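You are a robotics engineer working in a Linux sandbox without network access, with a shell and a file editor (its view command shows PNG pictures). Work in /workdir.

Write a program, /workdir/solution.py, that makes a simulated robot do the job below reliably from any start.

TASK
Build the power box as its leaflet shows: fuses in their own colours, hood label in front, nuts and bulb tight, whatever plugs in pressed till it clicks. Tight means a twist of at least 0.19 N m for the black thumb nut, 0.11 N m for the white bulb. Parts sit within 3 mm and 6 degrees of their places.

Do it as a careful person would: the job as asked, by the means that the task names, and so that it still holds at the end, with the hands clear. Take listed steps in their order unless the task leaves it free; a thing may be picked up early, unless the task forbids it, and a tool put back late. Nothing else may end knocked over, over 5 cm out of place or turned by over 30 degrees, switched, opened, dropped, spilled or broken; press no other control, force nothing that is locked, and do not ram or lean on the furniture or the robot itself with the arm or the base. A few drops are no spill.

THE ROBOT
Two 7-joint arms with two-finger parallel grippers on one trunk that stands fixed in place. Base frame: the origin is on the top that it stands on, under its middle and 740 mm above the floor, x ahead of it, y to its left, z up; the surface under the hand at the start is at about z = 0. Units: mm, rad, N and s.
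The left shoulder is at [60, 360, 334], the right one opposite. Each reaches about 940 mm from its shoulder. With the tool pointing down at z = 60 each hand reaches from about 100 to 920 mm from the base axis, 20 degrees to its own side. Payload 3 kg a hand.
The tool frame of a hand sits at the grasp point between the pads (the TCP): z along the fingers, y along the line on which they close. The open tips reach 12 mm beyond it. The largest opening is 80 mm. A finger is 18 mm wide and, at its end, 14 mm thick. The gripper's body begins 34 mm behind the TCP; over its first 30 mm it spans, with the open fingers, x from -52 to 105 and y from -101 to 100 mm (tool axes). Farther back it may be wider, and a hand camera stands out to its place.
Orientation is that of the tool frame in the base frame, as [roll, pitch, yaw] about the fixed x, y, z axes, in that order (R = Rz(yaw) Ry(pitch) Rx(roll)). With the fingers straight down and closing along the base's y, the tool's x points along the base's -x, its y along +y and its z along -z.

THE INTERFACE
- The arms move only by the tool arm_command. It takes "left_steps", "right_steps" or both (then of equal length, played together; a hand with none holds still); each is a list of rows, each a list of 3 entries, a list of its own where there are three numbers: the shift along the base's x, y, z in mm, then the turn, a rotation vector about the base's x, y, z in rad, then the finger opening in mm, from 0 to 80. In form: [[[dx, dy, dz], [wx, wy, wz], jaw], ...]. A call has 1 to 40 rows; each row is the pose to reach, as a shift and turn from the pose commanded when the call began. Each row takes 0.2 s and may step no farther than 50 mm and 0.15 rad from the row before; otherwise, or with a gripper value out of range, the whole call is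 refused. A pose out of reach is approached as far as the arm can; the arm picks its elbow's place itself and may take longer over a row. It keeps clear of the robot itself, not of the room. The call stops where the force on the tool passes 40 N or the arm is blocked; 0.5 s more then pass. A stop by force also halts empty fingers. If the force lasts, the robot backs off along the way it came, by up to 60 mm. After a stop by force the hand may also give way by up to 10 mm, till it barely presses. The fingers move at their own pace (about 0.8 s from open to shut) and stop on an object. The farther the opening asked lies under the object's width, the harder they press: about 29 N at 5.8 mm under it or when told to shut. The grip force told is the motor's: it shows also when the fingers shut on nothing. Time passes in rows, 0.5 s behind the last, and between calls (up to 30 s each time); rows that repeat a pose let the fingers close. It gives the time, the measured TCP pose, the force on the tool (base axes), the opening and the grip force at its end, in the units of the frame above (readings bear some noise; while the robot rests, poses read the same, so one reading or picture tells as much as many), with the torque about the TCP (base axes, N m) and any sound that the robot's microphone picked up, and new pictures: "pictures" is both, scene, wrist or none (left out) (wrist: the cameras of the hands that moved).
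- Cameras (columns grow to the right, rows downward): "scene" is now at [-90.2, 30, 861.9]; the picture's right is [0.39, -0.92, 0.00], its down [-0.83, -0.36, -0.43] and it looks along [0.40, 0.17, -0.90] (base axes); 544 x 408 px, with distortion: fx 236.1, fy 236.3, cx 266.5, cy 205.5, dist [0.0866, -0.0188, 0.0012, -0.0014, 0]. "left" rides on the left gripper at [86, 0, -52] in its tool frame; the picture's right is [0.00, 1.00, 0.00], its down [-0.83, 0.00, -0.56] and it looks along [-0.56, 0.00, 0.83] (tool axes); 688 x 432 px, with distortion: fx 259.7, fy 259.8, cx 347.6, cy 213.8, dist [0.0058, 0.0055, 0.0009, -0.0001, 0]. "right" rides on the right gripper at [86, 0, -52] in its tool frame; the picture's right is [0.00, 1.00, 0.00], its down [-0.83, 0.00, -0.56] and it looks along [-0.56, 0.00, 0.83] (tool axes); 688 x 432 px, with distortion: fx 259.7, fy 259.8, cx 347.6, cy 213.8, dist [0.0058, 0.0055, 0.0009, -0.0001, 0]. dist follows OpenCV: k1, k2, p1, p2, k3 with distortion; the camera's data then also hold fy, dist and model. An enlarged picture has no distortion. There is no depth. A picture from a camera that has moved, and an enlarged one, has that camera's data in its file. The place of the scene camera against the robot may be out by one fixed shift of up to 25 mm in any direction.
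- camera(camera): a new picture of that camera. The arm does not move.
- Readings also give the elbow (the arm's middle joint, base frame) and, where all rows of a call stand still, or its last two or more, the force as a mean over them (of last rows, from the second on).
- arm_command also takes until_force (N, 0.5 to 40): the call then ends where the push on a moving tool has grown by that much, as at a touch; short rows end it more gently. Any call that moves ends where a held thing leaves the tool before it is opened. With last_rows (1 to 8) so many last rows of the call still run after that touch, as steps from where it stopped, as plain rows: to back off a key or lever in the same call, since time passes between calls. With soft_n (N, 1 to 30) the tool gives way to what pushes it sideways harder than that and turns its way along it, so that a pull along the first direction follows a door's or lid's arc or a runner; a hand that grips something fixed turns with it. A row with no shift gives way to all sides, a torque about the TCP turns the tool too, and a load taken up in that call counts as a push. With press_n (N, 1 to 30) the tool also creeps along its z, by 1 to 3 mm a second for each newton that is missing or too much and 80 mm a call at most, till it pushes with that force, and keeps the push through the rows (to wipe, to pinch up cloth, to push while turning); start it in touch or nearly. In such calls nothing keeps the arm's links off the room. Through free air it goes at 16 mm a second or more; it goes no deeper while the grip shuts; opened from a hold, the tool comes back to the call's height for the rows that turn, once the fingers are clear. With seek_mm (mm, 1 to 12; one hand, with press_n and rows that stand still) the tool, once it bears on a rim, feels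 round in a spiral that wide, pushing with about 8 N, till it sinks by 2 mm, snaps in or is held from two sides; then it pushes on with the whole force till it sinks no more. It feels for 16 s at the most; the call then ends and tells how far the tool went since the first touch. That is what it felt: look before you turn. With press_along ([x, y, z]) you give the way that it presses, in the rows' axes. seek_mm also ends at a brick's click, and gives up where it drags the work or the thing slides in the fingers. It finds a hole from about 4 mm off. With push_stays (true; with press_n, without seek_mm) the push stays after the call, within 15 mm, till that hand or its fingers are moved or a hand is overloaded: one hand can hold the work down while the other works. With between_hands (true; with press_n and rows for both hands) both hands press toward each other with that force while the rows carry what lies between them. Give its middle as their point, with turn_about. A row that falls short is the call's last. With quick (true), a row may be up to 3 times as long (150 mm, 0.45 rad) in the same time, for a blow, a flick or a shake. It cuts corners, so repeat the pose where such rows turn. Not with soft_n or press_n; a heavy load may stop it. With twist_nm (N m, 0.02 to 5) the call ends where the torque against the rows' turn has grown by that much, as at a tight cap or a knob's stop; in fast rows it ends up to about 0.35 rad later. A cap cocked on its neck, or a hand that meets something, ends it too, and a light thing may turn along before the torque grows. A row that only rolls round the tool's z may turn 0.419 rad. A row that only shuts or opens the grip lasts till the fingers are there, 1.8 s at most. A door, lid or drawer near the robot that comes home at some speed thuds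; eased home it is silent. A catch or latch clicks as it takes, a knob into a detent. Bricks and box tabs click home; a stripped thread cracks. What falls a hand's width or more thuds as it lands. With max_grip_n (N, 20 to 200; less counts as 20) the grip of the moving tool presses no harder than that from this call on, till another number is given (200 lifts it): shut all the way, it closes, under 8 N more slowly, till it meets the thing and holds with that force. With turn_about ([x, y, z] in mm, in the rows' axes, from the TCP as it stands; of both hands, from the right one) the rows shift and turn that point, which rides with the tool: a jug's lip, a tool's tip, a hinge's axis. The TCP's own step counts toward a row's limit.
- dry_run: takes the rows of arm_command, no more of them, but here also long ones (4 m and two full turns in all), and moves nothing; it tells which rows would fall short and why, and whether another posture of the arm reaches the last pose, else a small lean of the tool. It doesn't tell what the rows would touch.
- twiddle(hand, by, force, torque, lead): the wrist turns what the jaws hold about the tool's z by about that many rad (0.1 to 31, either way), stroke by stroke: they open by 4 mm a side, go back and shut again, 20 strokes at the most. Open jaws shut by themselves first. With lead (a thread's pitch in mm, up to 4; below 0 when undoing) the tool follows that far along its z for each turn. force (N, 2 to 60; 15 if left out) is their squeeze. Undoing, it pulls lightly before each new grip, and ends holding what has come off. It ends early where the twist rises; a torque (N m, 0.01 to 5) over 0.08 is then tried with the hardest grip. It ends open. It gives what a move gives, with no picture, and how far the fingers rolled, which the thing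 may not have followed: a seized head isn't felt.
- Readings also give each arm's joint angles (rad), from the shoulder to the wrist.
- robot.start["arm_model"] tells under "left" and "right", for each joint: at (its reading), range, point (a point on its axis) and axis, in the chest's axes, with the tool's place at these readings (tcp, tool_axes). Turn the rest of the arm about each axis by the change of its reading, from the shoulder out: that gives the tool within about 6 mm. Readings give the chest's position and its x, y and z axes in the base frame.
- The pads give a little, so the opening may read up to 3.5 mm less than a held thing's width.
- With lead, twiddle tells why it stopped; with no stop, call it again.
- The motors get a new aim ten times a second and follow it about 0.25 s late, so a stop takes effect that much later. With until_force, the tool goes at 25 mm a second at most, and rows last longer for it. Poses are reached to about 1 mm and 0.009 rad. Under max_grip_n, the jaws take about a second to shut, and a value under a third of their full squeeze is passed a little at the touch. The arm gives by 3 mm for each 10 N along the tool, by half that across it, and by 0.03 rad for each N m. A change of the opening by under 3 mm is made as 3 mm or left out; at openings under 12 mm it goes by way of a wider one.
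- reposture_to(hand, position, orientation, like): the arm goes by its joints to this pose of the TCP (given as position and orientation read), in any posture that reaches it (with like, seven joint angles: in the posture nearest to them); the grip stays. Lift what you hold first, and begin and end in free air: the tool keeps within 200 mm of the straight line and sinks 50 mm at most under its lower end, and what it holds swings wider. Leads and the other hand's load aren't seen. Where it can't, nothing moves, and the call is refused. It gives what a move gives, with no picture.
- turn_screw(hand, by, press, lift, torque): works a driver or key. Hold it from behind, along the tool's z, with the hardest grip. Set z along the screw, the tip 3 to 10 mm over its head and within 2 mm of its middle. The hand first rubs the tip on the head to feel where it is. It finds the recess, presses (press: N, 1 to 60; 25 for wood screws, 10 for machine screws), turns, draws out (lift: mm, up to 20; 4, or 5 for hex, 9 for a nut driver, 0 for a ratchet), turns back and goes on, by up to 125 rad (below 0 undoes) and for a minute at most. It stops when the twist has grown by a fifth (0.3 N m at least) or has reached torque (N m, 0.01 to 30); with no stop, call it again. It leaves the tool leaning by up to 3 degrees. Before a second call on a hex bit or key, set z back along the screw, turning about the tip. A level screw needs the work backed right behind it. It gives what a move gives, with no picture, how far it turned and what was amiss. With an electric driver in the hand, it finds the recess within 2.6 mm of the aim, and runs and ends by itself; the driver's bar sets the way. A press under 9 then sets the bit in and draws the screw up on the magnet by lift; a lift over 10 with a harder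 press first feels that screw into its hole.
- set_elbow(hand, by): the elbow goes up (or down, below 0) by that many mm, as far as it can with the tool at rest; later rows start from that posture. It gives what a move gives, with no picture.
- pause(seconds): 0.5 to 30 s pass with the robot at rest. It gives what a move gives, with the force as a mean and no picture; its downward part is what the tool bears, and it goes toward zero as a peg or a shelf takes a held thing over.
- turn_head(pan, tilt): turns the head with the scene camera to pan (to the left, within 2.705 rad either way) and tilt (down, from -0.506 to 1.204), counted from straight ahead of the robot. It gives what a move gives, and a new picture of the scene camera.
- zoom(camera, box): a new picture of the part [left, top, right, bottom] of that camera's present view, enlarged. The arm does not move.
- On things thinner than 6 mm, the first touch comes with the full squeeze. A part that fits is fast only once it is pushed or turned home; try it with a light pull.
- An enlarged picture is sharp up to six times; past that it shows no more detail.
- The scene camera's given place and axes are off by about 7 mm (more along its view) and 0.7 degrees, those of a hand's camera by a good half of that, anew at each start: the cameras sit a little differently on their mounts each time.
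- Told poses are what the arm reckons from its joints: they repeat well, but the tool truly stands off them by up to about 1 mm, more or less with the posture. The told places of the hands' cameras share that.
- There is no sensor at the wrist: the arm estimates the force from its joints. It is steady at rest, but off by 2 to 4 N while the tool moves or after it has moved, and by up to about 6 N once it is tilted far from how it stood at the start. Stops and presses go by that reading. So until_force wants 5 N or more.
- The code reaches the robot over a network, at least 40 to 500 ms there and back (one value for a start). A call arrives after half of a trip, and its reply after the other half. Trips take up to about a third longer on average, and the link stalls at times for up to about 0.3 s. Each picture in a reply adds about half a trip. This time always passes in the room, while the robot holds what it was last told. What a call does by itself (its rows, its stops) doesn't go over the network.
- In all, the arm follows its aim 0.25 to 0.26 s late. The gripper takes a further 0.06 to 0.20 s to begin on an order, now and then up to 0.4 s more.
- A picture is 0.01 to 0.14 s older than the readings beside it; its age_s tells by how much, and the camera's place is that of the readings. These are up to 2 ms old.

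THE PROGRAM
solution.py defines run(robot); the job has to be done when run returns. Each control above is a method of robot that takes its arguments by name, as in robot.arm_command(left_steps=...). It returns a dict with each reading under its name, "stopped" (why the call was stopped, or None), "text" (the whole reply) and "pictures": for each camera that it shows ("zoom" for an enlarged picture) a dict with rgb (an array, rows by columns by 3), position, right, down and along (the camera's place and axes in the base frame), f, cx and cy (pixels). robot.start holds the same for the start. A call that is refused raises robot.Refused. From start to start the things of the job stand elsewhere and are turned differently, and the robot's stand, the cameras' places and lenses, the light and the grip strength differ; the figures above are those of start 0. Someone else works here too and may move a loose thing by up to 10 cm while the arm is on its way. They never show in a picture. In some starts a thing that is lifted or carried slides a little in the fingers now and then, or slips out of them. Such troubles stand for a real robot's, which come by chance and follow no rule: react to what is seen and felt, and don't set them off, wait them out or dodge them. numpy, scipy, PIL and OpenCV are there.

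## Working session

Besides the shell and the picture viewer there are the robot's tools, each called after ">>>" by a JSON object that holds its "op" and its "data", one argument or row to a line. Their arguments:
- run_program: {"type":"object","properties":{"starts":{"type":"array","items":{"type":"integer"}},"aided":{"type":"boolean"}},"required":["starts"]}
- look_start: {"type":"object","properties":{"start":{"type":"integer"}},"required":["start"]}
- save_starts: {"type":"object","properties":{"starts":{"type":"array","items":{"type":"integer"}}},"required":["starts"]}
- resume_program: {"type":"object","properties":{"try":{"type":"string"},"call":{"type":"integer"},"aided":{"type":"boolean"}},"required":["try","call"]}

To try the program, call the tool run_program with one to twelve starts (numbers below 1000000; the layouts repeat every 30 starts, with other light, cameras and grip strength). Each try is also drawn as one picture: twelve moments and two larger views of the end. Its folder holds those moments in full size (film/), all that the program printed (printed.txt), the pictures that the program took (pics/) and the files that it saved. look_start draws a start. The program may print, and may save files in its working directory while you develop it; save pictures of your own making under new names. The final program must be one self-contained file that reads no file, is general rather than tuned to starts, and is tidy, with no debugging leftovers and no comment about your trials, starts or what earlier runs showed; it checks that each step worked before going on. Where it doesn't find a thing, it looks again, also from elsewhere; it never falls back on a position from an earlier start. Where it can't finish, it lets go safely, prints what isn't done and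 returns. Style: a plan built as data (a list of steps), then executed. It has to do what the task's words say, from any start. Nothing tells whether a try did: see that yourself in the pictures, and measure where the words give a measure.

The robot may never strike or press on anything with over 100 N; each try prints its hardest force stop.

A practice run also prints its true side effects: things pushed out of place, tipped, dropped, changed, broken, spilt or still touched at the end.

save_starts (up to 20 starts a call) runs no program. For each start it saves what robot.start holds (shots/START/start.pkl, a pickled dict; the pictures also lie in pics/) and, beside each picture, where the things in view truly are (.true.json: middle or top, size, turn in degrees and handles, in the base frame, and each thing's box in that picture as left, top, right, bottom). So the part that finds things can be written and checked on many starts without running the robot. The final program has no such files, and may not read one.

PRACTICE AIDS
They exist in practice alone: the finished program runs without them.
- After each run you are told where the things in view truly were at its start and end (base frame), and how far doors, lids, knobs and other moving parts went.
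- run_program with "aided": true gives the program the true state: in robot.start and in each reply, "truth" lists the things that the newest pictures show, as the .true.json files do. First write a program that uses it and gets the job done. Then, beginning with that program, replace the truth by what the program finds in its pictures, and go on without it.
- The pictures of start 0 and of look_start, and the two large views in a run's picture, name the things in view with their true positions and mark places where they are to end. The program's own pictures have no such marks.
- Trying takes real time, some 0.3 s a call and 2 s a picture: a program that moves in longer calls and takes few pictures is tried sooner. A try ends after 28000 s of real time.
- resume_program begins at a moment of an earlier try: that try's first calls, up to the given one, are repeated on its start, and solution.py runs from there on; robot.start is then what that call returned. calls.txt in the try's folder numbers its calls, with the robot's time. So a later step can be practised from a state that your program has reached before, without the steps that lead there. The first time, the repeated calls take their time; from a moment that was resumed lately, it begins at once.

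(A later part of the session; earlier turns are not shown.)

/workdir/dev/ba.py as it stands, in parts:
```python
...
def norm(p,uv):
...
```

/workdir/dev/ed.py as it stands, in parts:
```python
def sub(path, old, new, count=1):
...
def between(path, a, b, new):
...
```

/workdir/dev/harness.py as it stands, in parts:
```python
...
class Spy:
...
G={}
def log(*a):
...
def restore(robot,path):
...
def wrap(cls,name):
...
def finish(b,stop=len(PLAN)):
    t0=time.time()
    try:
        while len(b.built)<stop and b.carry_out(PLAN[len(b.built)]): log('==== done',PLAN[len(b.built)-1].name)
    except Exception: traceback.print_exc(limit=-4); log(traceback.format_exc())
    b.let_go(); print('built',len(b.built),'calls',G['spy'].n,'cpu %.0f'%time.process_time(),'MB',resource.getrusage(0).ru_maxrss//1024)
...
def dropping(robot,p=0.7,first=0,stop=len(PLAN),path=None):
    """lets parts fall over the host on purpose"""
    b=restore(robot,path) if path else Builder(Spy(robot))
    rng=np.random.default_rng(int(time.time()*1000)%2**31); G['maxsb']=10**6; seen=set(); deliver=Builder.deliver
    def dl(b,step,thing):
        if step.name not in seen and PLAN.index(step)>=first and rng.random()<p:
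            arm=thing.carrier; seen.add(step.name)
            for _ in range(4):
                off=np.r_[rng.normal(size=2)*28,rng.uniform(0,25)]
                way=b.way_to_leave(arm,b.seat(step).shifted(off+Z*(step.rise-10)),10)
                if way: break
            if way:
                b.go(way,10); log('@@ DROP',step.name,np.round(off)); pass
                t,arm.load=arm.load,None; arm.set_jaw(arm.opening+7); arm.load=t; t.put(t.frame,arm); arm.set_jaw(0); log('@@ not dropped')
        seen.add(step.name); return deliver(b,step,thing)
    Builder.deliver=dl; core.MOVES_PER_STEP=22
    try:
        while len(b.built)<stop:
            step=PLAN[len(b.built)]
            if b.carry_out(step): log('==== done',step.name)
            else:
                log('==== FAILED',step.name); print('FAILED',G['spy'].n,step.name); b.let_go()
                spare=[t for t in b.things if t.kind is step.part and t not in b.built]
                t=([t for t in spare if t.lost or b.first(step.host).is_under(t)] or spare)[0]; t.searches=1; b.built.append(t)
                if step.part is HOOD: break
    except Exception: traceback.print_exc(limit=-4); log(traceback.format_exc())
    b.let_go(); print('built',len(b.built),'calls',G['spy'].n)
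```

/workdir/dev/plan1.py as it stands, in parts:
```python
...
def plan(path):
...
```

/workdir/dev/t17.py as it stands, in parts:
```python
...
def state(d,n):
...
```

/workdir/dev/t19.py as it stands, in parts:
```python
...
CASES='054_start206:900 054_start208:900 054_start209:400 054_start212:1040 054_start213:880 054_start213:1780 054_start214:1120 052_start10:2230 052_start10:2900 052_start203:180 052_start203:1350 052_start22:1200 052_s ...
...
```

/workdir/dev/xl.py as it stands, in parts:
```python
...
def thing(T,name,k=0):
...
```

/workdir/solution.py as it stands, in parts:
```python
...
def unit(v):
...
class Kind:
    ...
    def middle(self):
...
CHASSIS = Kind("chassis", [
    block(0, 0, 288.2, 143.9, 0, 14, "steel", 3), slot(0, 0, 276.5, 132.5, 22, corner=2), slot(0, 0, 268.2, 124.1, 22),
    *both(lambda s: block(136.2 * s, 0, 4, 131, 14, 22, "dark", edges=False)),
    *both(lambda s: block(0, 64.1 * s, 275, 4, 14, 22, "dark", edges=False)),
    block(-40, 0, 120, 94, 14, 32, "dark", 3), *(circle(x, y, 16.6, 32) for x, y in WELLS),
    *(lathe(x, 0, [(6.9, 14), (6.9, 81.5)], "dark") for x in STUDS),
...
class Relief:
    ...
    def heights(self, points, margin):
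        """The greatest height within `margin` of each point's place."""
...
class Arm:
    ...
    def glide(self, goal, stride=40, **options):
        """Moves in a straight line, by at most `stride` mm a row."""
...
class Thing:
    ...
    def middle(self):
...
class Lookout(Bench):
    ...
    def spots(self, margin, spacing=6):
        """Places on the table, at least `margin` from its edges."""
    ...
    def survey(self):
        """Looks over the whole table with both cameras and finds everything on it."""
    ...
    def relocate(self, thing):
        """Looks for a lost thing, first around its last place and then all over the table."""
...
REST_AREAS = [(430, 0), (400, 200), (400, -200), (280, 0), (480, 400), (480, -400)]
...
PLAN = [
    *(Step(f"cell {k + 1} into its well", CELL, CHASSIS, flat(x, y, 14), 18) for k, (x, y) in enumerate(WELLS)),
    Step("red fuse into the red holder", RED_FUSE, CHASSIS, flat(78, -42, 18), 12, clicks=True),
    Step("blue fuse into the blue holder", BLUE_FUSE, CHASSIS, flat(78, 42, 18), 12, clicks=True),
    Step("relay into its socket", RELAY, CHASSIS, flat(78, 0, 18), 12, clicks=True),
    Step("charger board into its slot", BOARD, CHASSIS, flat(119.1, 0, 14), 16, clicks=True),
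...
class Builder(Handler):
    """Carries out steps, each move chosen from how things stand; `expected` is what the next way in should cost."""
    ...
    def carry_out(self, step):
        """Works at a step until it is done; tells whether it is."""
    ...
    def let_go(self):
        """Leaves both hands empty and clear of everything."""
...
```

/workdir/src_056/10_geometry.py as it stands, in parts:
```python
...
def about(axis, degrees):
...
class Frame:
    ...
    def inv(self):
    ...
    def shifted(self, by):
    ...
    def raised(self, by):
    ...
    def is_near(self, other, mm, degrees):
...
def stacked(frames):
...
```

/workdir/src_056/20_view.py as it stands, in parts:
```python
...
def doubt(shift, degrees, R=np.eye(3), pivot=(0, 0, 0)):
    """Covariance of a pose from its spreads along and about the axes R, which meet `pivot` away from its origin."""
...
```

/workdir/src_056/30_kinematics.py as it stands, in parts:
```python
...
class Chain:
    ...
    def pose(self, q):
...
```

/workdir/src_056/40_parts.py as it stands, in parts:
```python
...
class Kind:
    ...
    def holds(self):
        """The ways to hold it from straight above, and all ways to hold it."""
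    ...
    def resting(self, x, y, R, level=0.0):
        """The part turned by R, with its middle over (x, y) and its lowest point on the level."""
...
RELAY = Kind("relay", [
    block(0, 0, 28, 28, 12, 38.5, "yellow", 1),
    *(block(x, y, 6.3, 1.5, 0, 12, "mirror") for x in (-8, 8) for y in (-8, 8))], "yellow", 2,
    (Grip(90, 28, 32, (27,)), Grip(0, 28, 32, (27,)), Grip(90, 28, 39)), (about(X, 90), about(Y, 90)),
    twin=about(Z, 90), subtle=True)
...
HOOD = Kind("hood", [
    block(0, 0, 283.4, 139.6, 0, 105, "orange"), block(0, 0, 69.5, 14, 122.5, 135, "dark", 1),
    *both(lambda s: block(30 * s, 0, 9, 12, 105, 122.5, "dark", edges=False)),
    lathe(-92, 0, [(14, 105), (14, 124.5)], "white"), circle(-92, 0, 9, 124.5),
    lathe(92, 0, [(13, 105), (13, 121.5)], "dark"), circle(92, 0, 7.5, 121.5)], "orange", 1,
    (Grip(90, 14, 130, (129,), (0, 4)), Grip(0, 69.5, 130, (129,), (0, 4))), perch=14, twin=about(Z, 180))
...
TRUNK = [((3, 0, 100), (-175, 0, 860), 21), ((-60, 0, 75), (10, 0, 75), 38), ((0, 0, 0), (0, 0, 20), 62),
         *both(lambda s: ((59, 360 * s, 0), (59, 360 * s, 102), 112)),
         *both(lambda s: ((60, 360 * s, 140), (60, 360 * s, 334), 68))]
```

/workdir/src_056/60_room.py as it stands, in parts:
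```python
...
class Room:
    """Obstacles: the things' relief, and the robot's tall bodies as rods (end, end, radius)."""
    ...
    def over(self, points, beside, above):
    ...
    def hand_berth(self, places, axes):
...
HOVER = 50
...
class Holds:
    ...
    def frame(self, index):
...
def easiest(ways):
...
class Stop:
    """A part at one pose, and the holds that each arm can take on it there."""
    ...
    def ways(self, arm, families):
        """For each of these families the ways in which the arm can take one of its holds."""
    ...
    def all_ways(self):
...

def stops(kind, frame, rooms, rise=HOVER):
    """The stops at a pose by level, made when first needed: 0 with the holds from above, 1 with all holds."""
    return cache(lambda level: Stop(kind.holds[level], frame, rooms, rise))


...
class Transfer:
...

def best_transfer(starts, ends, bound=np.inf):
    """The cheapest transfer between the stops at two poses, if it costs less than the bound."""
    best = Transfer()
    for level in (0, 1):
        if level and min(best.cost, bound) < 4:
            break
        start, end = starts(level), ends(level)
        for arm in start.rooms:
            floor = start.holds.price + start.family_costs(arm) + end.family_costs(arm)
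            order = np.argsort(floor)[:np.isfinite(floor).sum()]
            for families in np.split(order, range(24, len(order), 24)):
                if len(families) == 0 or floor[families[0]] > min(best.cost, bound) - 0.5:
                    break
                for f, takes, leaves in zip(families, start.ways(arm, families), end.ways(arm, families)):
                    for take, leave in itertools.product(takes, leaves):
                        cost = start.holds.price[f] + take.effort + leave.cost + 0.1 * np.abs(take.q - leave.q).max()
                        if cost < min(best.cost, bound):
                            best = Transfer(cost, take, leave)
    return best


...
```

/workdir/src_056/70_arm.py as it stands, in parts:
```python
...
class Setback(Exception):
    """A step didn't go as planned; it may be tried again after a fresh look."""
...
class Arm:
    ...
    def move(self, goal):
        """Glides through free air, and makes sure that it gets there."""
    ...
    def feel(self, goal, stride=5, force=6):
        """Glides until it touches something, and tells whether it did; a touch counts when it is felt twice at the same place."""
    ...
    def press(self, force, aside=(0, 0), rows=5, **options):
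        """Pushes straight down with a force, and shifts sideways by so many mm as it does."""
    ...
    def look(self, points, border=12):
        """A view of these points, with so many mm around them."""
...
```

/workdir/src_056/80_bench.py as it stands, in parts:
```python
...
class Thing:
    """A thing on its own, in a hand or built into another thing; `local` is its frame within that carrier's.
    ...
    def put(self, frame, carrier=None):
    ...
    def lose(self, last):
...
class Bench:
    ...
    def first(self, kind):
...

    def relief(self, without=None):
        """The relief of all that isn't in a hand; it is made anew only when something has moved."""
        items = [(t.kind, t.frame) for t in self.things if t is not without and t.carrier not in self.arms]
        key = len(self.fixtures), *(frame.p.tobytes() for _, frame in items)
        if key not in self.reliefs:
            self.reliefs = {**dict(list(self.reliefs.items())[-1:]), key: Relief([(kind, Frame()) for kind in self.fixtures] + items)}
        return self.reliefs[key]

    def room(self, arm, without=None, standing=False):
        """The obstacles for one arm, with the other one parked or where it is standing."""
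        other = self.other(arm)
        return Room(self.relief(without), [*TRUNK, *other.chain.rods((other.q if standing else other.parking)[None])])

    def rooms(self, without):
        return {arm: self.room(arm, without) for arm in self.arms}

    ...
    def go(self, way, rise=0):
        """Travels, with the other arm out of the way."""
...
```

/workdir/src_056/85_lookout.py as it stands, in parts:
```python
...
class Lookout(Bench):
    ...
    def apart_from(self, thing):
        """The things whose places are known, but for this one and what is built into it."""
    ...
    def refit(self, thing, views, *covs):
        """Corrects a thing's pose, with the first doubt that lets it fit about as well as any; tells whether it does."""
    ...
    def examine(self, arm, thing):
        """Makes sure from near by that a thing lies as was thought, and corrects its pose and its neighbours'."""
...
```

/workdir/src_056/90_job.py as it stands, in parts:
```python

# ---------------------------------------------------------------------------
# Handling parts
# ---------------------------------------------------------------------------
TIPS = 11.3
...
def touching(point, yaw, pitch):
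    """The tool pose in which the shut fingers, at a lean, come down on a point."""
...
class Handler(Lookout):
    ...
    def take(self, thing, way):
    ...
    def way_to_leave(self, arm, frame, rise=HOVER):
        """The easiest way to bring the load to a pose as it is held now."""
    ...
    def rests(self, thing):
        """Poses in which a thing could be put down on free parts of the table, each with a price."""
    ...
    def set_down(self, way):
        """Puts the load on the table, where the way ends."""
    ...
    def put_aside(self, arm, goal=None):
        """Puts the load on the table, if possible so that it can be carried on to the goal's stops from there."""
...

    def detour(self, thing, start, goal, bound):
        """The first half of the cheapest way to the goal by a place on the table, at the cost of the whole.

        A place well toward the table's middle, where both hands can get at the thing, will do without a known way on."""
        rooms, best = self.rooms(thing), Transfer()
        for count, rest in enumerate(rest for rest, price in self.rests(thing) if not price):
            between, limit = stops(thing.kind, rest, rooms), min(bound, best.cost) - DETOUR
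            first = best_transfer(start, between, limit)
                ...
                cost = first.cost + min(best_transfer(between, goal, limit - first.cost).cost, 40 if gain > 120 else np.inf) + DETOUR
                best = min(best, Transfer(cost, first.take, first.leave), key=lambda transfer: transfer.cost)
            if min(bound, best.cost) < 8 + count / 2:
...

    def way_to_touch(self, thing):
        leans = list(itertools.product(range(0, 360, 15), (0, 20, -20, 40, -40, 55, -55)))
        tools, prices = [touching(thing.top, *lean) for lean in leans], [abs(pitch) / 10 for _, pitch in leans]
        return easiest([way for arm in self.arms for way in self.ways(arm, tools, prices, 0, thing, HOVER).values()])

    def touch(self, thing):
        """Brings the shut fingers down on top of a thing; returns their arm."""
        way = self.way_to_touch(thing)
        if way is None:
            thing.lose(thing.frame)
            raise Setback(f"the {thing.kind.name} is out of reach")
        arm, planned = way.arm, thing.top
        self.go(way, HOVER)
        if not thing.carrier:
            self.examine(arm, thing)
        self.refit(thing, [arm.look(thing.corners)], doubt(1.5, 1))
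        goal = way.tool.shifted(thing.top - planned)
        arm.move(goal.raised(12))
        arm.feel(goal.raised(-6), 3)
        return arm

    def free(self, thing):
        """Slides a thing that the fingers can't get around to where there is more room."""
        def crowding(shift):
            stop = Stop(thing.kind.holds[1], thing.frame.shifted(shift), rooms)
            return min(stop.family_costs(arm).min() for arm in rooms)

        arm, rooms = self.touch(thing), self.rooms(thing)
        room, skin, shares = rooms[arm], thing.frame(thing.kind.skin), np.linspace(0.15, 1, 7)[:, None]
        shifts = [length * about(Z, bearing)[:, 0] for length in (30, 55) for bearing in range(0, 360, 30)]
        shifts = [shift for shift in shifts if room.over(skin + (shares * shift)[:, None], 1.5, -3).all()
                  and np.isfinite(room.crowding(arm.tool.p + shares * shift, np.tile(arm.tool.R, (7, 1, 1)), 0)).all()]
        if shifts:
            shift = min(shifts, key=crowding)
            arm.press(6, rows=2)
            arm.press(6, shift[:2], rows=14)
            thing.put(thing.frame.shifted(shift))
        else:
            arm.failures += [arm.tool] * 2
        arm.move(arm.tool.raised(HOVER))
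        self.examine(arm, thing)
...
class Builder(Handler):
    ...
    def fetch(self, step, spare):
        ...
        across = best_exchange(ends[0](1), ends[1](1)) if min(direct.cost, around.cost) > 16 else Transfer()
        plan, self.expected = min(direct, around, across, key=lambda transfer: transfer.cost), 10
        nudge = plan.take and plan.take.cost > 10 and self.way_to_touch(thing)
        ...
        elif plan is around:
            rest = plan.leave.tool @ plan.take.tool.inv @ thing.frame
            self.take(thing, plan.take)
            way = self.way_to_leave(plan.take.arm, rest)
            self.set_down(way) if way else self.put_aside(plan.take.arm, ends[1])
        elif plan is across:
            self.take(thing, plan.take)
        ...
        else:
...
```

```bash
cd /workdir; python - <<'E'
import sys; sys.path.insert(0,'dev')
from ed import *
sub('80','''    def relief(self, without=None):
        """The relief of all that isn't in a hand; it is made anew only when something has moved."""
        items = [(t.kind, t.frame) for t in self.things if t is not without and t.carrier not in self.arms]''',
'''    def relief(self, *without):
        """The relief of all that isn't in a hand; it is made anew only when something has moved."""
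        items = [(t.kind, t.frame) for t in self.things if t not in without and t.carrier not in self.arms]''')
sub('80','def room(self, arm, without=None, standing=False):','def room(self, arm, *without, standing=False):')
sub('80','return Room(self.relief(without), [*TRUNK','return Room(self.relief(*without), [*TRUNK')
sub('80','''    def rooms(self, without):
        return {arm: self.room(arm, without) for arm in self.arms}''','''    def rooms(self, *without):
        return {arm: self.room(arm, *without) for arm in self.arms}''')
between('90','    def way_to_touch(self, thing):','# ---------------------------------------------------------------------------\n# The job','''    def way_to_touch(self, thing):
        """The easiest way to come down on the middle of a thing's top, or on the side of it that is toward the hand."""
        skin = thing.frame(thing.kind.skin) - thing.top
        crown, tools, prices = skin[skin[:, 2] > skin[:, 2].max() - 3] * (1, 1, 0), [], []
        for yaw, pitch, share in itertools.product(range(0, 360, 15), (0, 20, -20, 40, -40, 55, -55), (0, 0.8)):
            tool = touching(thing.top, yaw, pitch)
            tools.append(tool.shifted(share * crown[(crown @ tool.R[:, 2]).argmin()]))
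            prices.append(abs(pitch) / 10 + 4 * share)
        return easiest([way for arm in self.arms for way in self.ways(arm, tools, prices, 0, thing, HOVER).values()])

    def touch(self, thing):
        """Brings the shut fingers down on top of a thing; returns their arm."""
        way = self.way_to_touch(thing)
        if way is None:
            self.clear_around(thing)
            thing.lose(thing.frame)
            raise Setback(f"the {thing.kind.name} is out of reach")
        arm, planned = way.arm, thing.top
        self.go(way, HOVER)
        if not thing.carrier:
            self.examine(arm, thing)
        self.refit(thing, [arm.look(thing.corners)], doubt(1.5, 1))
        goal = way.tool.shifted(thing.top - planned)
        arm.move(goal.raised(12))
        arm.feel(goal.raised(-6), 3)
        return arm

    def free(self, thing):
        """Slides a thing that the fingers can't get around to where there is more room."""
        arm, rooms = self.touch(thing), self.rooms(thing)
        room, skin, shares = rooms[arm], thing.frame(thing.kind.skin), np.linspace(0.15, 1, 7)[:, None]
        shifts = [length * about(Z, bearing)[:, 0] for length in (30, 55) for bearing in range(0, 360, 30)]
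        shifts = [shift for shift in shifts if room.over(skin + (shares * shift)[:, None], 1.5, -3).all()
                  and np.isfinite(room.crowding(arm.tool.p + shares * shift, np.tile(arm.tool.R, (7, 1, 1)), 0)).all()]
        if shifts:
            shift = min(shifts, key=lambda shift: crampedness(thing.kind, thing.frame.shifted(shift), rooms))
            arm.press(6, rows=2)
            arm.press(6, shift[:2], rows=14)
            thing.put(thing.frame.shifted(shift))
        else:
            arm.failures += [arm.tool] * 2
        arm.move(arm.tool.raised(HOVER))
        self.examine(arm, thing)
        if not shifts:
            self.clear_around(thing)

    def clear_around(self, thing):
        """Puts aside a loose part that keeps the hands from a thing, if there is one."""
        cramped = crampedness(thing.kind, thing.frame, self.rooms(thing))
        for other in self.apart_from(thing):
            if (other.kind.grips and not other.carrier and other.is_near(thing, 60)
                    and crampedness(thing.kind, thing.frame, self.rooms(thing, other)) + 3 < cramped):
                way = easiest(Stop(other.kind.holds[0], other.frame, self.rooms(other)).all_ways())
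                if way:
                    self.take(other, way)
                    return self.put_aside(way.arm)


''')
sub('60','''def stops(kind, frame, rooms, rise=HOVER):''','''def crampedness(kind, frame, rooms):
    """The cost of the least crowded hold on a part at a pose."""
    return min(costs.min() for costs in Stop(kind.holds[1], frame, rooms).costs.values())


def stops(kind, frame, rooms, rise=HOVER):''')
E
sed -n '/def clear_around/,/^PLAN/p' src/90_job.py | head -24; ls runs/*_start125/state_* runs/*_start5/state_* runs/*_start65/state* 2>/dev/null | head -40 | tr '\n' ' '; cat dev/ed.py
```

```text
    def clear_around(self, thing):
        """Puts aside a loose part that keeps the hands from a thing, if there is one."""
        cramped = crampedness(thing.kind, thing.frame, self.rooms(thing))
        for other in self.apart_from(thing):
            if (other.kind.grips and not other.carrier and other.is_near(thing, 60)
                    and crampedness(thing.kind, thing.frame, self.rooms(thing, other)) + 3 < cramped):
                way = easiest(Stop(other.kind.holds[0], other.frame, self.rooms(other)).all_ways())
                if way:
                    self.take(other, way)
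                    return self.put_aside(way.arm)


# ---------------------------------------------------------------------------
# The job
# ---------------------------------------------------------------------------

@dataclass(frozen=True)
class Step:
    """One part goes into its seat in the host's frame; `mouth` mm above the seat it meets the rim.

    It may have to click home, or be screwed down a thread of some `pitch` with the pads `squeeze` mm under its width.
    One that `covers` its host hides it from the camera on the way."""
    name: str
    part: Kind
runs/029_start65/state_survey.pkl runs/040_start125/state_0034.pkl runs/040_start125/state_0051.pkl runs/040_start125/state_0066.pkl runs/040_start125/state_0081.pkl runs/040_start125/state_0097.pkl runs/040_start125/state_0118.pkl runs/040_start125/state_0135.pkl runs/040_start125/state_0153.pkl runs/040_start125/state_0163.pkl runs/040_start125/state_0185.pkl runs/040_start125/state_0201.pkl runs/040_start125/state_0220.pkl runs/040_start125/state_0239.pkl runs/040_start125/state_0253.pkl runs/040_start125/state_0262.pkl runs/040_start125/state_0277.pkl runs/040_start125/state_0292.pkl runs/040_start125/state_0308.pkl runs/040_start125/state_0324.pkl runs/040_start125/state_0338.pkl runs/040_start125/state_0353.pkl runs/040_start125/state_0367.pkl runs/040_start125/state_0383.pkl runs/040_start125/state_0396.pkl runs/040_start125/state_0411.pkl runs/040_start125/state_0433.pkl runs/040_start125/state_0456.pkl runs/040_start125/state_0469.pkl runs/040_start125/state_0484.pkl runs/040_start125/state_0565.pkl runs/040_start125/state_0579.pkl runs/040_start125/state_0592.pkl runs/040_start125/state_0666.pkl runs/040_start125/state_0684.pkl runs/040_start125/state_0699.pkl runs/040_start125/state_0719.pkl runs/040_start125/state_0741.pkl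 runs/040_start125/state_0754.pkl runs/040_start125/state_0773.pkl def sub(path, old, new, count=1):
    import glob
    path=glob.glob(f'/workdir/src/{path}*')[0] if path[0].isdigit() else path
    s=open(path).read(); assert old in s, (path, old); open(path,'w').write(s.replace(old,new,count))
def between(path, a, b, new):
    import glob
    path=glob.glob(f'/workdir/src/{path}*')[0] if path[0].isdigit() else path
    s=open(path).read(); i=s.index(a); j=s.index(b,i) if b else len(s); open(path,'w').write(s[:i]+new+s[j:])
```

```bash
cd /workdir/dev; cat > t20.py <<'E'
from t19 import *
def test(lab,b,t):
    for a in b.arms: a.failures=[]
    t0=time.process_time(); w=b.way_to_touch(t); t1=time.process_time()
    out=[]
    b.take=lambda o,way:out.append((o.kind.name,round(way.cost,1))); b.put_aside=lambda *a:None
    b.clear_around(t)
    s=''
    if w:
        room=b.room(w.arm,t); tip=w.tool(np.array([0,0,TIPS]))
        s='%s cost %.1f lean %.0f off %.0f berth %.1f'%(w.arm.side,w.cost,np.degrees(np.arccos(-w.tool.R[2,2])),np.linalg.norm((tip-t.top)[:2]),room.hand_berth(*stacked([w.tool]))[0])
    print(lab,t.kind.name,'touch',s,'clear',out,'cramp %.1f'%crampedness(t.kind,t.frame,b.rooms(t)),'cpu %.1f %.1f'%(t1-t0,time.process_time()-t1))
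b=restore(None,'/workdir/runs/040_start125/state_0338.pkl'); t=b.first(RELAY)
for yaw in (41,131,221,311):
    t.put(RELAY.resting(151,-315,about(Z,yaw)@about(X,90))); test('305',b,t)
for a in CASES:
    d,n=a.split(':'); test(a[2:],*state(d,int(n)))
E
python t20.py
```

```text
305 relay touch left cost 19.9 lean 55 off 16 berth -0.9 clear [] cramp inf cpu 0.3 0.1
305 relay touch left cost 17.9 lean 55 off 15 berth 0.5 clear [] cramp inf cpu 0.2 0.0
305 relay touch left cost 25.5 lean 55 off 8 berth -4.7 clear [] cramp inf cpu 0.2 0.0
305 relay touch left cost 30.0 lean 55 off 10 berth -7.8 clear [] cramp inf cpu 0.2 0.0
4_start206:900 charger board touch right cost 19.5 lean 40 off 5 berth -6.2 clear [] cramp inf cpu 0.3 0.9
4_start208:900 thumb nut touch right cost 1.8 lean 0 off 0 berth 16.8 clear [] cramp 0.0 cpu 0.6 0.2
4_start209:400 cell touch  clear [] cramp inf cpu 0.1 0.5
4_start212:1040 charger board touch left cost 7.7 lean 40 off 19 berth 130.7 clear [('hood', np.float64(12.3))] cramp inf cpu 0.4 0.3
4_start213:880 relay touch  clear [] cramp inf cpu 0.1 0.0
4_start213:1780 thumb nut touch  clear [] cramp inf cpu 0.1 0.1
4_start214:1120 charger board touch  clear [] cramp inf cpu 0.1 0.1
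2_start10:2230 thumb nut touch  clear [] cramp inf cpu 0.3 0.4
2_start10:2900 bulb touch left cost 30.6 lean 55 off 12 berth -7.0 clear [] cramp inf cpu 0.2 0.4
2_start203:180 cell touch  clear [] cramp inf cpu 0.1 0.0
2_start203:1350 thumb nut touch right cost 10.3 lean 40 off 5 berth 255.5 clear [] cramp inf cpu 0.2 0.3
2_start22:1200 thumb nut touch  clear [] cramp inf cpu 0.1 0.9
2_start26:820 blue fuse touch  clear [] cramp inf cpu 0.1 0.4
2_start26:540 cell touch right cost 0.0 lean 0 off 0 berth 62.6 clear [] cramp 1.0 cpu 0.8 0.1
2_start28:500 red fuse touch right cost 6.2 lean 0 off 14 berth 96.6 clear [] cramp inf cpu 0.3 0.4
2_start17:1350 thumb nut touch  clear [] cramp inf cpu 0.1 0.0
```

```bash
cd /workdir/dev; cat > t21.py <<'E'
from t19 import *
for a in ('052_start22:1200','052_start10:2230','054_start212:1040'):
    d,n=a.split(':'); b,t=state(d,int(n)); h=b.first(HOOD)
    for a in b.arms: a.failures=[]
    print(h.frame,h.lost,h.carrier,h.is_near(t,60),crampedness(t.kind,t.frame,b.rooms(t,h)))
    for l in (0,1):
        t0=time.process_time(); st=Stop(HOOD.holds[l],h.frame,b.rooms(h)); w=st.all_ways(); print(l,len(w),sorted(round(x.cost,1) for x in w)[:5],time.process_time()-t0)
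E
python t21.py
```

```text
[283.3 521.1  -1. ] [136.5  -0.1   0. ] False None True 0.008555138626189618
0 0 [] 0.4597686510000001
1 50 [np.float64(0.3), np.float64(0.3), np.float64(0.3), np.float64(0.3), np.float64(0.4)] 0.4353082850000001
[283.4 545.6   1.5] [172.2   0.7   0.1] False None True 1.5230867123072755e-06
0 0 [] 0.22770371500000008
1 56 [np.float64(0.3), np.float64(0.3), np.float64(0.3), np.float64(0.3), np.float64(0.4)] 0.617747236
[208.6 618.5   0.5] [157.6   0.3  -0.4] False None True 0.040209900928147246
0 4 [np.float64(12.3), np.float64(12.3), np.float64(12.3), np.float64(12.8)] 0.15673225199999985
1 83 [np.float64(0.2), np.float64(0.2), np.float64(0.3), np.float64(0.3), np.float64(0.4)] 0.2563169420000002
```

```bash
cd /workdir; python - <<'E'
import sys; sys.path.insert(0,'dev')
from ed import *
between('90','''        cramped = crampedness(thing.kind, thing.frame, self.rooms(thing))
''','\n\n# ---------------------------------------------------------------------------\n# The job','''        cramped = crampedness(thing.kind, thing.frame, self.rooms(thing))
        for other in self.apart_from(thing):
            if (other.kind.grips and not other.carrier and other.is_near(thing, 60)
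                    and crampedness(thing.kind, thing.frame, self.rooms(thing, other)) + 3 < cramped):
                rooms, best = self.rooms(other), Transfer()
                start = stops(other.kind, other.frame, rooms)
                for rest, price in self.rests(other):
                    if not price and best.cost > 5 and not Thing(other.kind, rest).is_near(thing, 30):
                        best = cheapest(best, best_transfer(start, stops(other.kind, rest, rooms), best.cost))
                if best.take:
                    return self.shift(other, best)
''')
sub('90','''    def detour(self, thing, start, goal, bound):''','''    def shift(self, thing, transfer, goal=None):
        """Carries a thing to another place on the table."""
        arm, rest = transfer.take.arm, transfer.leave.tool @ transfer.take.tool.inv @ thing.frame
        self.take(thing, transfer.take)
        way = self.way_to_leave(arm, rest)
        self.set_down(way) if way else self.put_aside(arm, goal)

    def detour(self, thing, start, goal, bound):''')
sub('90','''            rest = plan.leave.tool @ plan.take.tool.inv @ thing.frame
            self.take(thing, plan.take)
            way = self.way_to_leave(plan.take.arm, rest)
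            self.set_down(way) if way else self.put_aside(plan.take.arm, ends[1])
''','''            self.shift(thing, plan, ends[1])
''')
sub('90','best = min(best, Transfer(cost, first.take, first.leave), key=lambda transfer: transfer.cost)','best = cheapest(best, Transfer(cost, first.take, first.leave))')
sub('90','min(direct, around, across, key=lambda transfer: transfer.cost), 10','cheapest(direct, around, across), 10')
sub('60','''def best_transfer(starts''','''def cheapest(*transfers):
    return min(transfers, key=lambda transfer: transfer.cost)


def best_transfer(starts''')
sub('/workdir/dev/t20.py',"b.take=lambda o,way:out.append((o.kind.name,round(way.cost,1))); b.put_aside=lambda *a:None","b.shift=lambda o,p:out.append((o.kind.name,round(float(p.cost),1),str(p.leave.tool@p.take.tool.inv@o.frame)))")
E
cd dev; python t20.py | grep -v 'clear \[\]'
```

```text
4_start206:900 charger board touch right cost 19.5 lean 40 off 5 berth -6.2 clear [('hood', 5.4, '[ 615. -375.    0.] [60.  0. -0.]')] cramp inf cpu 0.3 60.0
4_start209:400 cell touch  clear [('thumb nut', 7.6, '[ 490. -375.   -0.] [-60.   0.   0.]')] cramp inf cpu 0.1 16.7
4_start212:1040 charger board touch left cost 7.7 lean 40 off 19 berth 130.7 clear [('hood', 5.8, '[415. 700.   0.] [150.   0.   0.]')] cramp inf cpu 0.4 38.0
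2_start10:2230 thumb nut touch  clear [('hood', 5.0, '[565. 500.   0.] [180.   0.   0.]')] cramp inf cpu 0.3 32.8
2_start22:1200 thumb nut touch  clear [('hood', 6.0, '[240. 625.   0.] [150.   0.   0.]')] cramp inf cpu 0.1 46.5
```

```bash
cd /workdir; python - <<'E'
import sys; sys.path.insert(0,'dev')
from ed import *
between('90','''    def clear_around(self, thing):''','\n\n# ---------------------------------------------------------------------------\n# The job','''    def clear_around(self, thing):
        """Takes away a loose part that keeps the hands from a thing, if there is one."""
        cramped = crampedness(thing.kind, thing.frame, self.rooms(thing))
        for other in self.apart_from(thing):
            if (other.kind.grips and not other.carrier and other.is_near(thing, 60)
                    and crampedness(thing.kind, thing.frame, self.rooms(thing, other)) + 3 < cramped):
                rooms, reach = self.rooms(other), thing.kind.radius + other.kind.radius + 30
                rests = [rest for rest, price in self.rests(other) if not price and np.linalg.norm(rest.p - thing.middle) > reach]
                start = stops(other.kind, other.frame, rooms)
                for rest in sorted(rests, key=lambda rest: np.linalg.norm(rest.p - other.frame.p))[:20]:
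                    transfer = best_transfer(start, stops(other.kind, rest, rooms), 15)
                    if transfer.take:
                        return self.shift(other, transfer)
''')
E
cd dev; python t20.py | grep -v 'clear \[\]'
```

```text
4_start206:900 charger board touch right cost 19.5 lean 40 off 5 berth -6.2 clear [('hood', 6.2, '[315. 475.   0.] [-120.    0.   -0.]')] cramp inf cpu 0.3 11.5
4_start209:400 cell touch  clear [('thumb nut', 7.7, '[465. 175.  -0.] [135.   0.   0.]')] cramp inf cpu 0.1 4.8
4_start212:1040 charger board touch left cost 7.7 lean 40 off 19 berth 130.7 clear [('hood', 5.8, '[415. 700.   0.] [150.   0.   0.]')] cramp inf cpu 0.4 8.9
2_start10:2230 thumb nut touch  clear [('hood', 5.1, '[490. 600.   0.] [-60.   0.  -0.]')] cramp inf cpu 0.3 8.0
2_start22:1200 thumb nut touch  clear [('hood', 6.0, '[240. 575.   0.] [120.  -0.   0.]')] cramp inf cpu 0.1 10.1
```

```bash
cd /workdir; python - <<'E'
import sys; sys.path.insert(0,'dev')
from ed import *
sub('90','''            shift = min(shifts, key=lambda shift: crampedness(thing.kind, thing.frame.shifted(shift), rooms))
''','''            shifts.sort(key=lambda shift: np.linalg.norm((thing.middle + shift)[:2] - REST_AREAS[0]))
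            shift = min(shifts, key=lambda shift: crampedness(thing.kind, thing.frame.shifted(shift), rooms))
''')
E
cat >> dev/harness.py <<'E'
def cramp(robot,natural=()):
    """puts parts into cramped places on purpose"""
    b=Builder(Spy(robot)); b.survey()
    if any(np.linalg.norm(b.first(CHASSIS).frame.p[:2]-p)<8 for p in natural): return finish(b)
    rng=np.random.default_rng(int(time.time()*1000)%2**31); G['maxsb']=10**6; core.MOVES_PER_STEP=12
    try:
      for k,i in enumerate(rng.permutation([0,1,6,8,9])):
        step=PLAN[i]; t=min((t for t in b.things if t.kind is step.part and t not in b.built),key=lambda t:np.linalg.norm(t.middle[:2]-(400,0))); kind=t.kind
        try:
            hood=b.first(HOOD); relief=b.relief(t); spots=b.spots(50,10); rooms=b.rooms(t); start=stops(kind,t.frame,rooms)
            if k%2==0:
                aims=np.c_[np.full(len(spots),60),360*np.sign(spots[:,1])]; d=np.linalg.norm(spots-aims,axis=1); ok=(abs(d-175)<10)&(spots[:,0]>130); length=80
            else:
                l=hood.frame.inv(np.c_[spots,0*spots[:,0]]); aims=hood.frame(np.clip(l,(-142,-70,0),(142,70,0)))[:,:2]; d=np.linalg.norm(spots-aims,axis=1); ok=abs(d-65)<8; length=50
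            u=unit(aims-spots+1e-6)
            for s in (0,.3,.5): ok&=relief.heights(np.c_[spots+u*length*s,0*d],kind.radius*(.9-s)+4)==0
            tr=None
            for j in rng.permutation(np.flatnonzero(ok))[:25]:
                R=about(Z,rng.uniform(0,360))@(kind.lying[0] if rng.random()<.8 or kind.shaky else np.eye(3))
                tr=best_transfer(start,stops(kind,kind.resting(*spots[j],R),rooms),12)
                if tr.take: break
            if not tr or not tr.take: log('@@ no place',step.name); continue
            log('@@ SETUP',step.name,'base' if k%2==0 else 'hood'); b.shift(t,tr)
            if t.lost: b.relocate(t)
            skin=t.frame(kind.skin)-t.top; crown=skin[skin[:,2]>skin[:,2].max()-3]*(1,1,0); ways=[]
            for pitch in (55,40):
                tools=[x for x in (touching(t.top,y,p) for y in range(0,360,15) for p in (pitch,-pitch)) if unit(x.R[:2,2])@u[j]>.75]
                tools=[x.shifted(.7*crown[(crown@x.R[:,2]).argmin()]) for x in tools]
                ways=ways or [w for a in b.arms for w in b.ways(a,tools,0,0,t,HOVER).values()]
            w=easiest(ways)
            if w:
                a=w.arm; b.go(w,HOVER); a.move(w.tool.raised(12)); a.feel(w.tool.raised(-6),3); a.press(6,rows=2); p=a.tool.p
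                a.press(6,u[j]*(length if k%2==0 else d[j]-kind.radius*.75),rows=16); t.put(t.frame.shifted((a.tool.p-p)*(1,1,0))); a.glide(a.tool.raised(HOVER).shifted(np.r_[-u[j]*15,0]))
            log('@@ DROP',step.name,'pushed' if w else 'not pushed',np.round(t.middle)); t.lose(t.frame)
        except Setback as e: log('@@ setup failed',e)
        for a in b.arms: a.failures=[]
        if b.carry_out(step): log('==== done',step.name); print('ok',step.name,k%2)
        else:
            log('==== FAILED',step.name); print('FAILED',G['spy'].n,step.name,k%2); b.let_go(); t.searches=1; b.built.append(t)
    except Exception: traceback.print_exc(limit=-4); log(traceback.format_exc())
    b.let_go(); print('calls',G['spy'].n)
for name in ('clear_around','shift'):
    @wrap(Handler,name)
    def _(f,b,*a,name=name): log('--',name,a[0].kind.name,a[0].frame); return f(b,*a)
E
cat dev/gox.sh; dev/gox.sh 'cramp(robot,[(302,302),(257,284),(236,118)])'; cat solution.py; cd dev; python -c "import harness"
```

```text
#!/bin/bash
# gox.sh 'expression' : snapshots src+dev and writes a dev solution.py that runs the expression
S=/workdir/snap/$(date +%H%M%S); mkdir -p $S/dev $S/src; cp /workdir/src/*.py $S/src; cp /workdir/dev/{core,harness,tr,mont}.py $S/dev
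cat > /workdir/solution.py <<F
import sys; sys.path.insert(0,'$S/dev')
from harness import *
def run(robot): $1
F
import sys; sys.path.insert(0,'/workdir/snap/003836/dev')
from harness import *
def run(robot): cramp(robot,[(302,302),(257,284),(236,118)])
```

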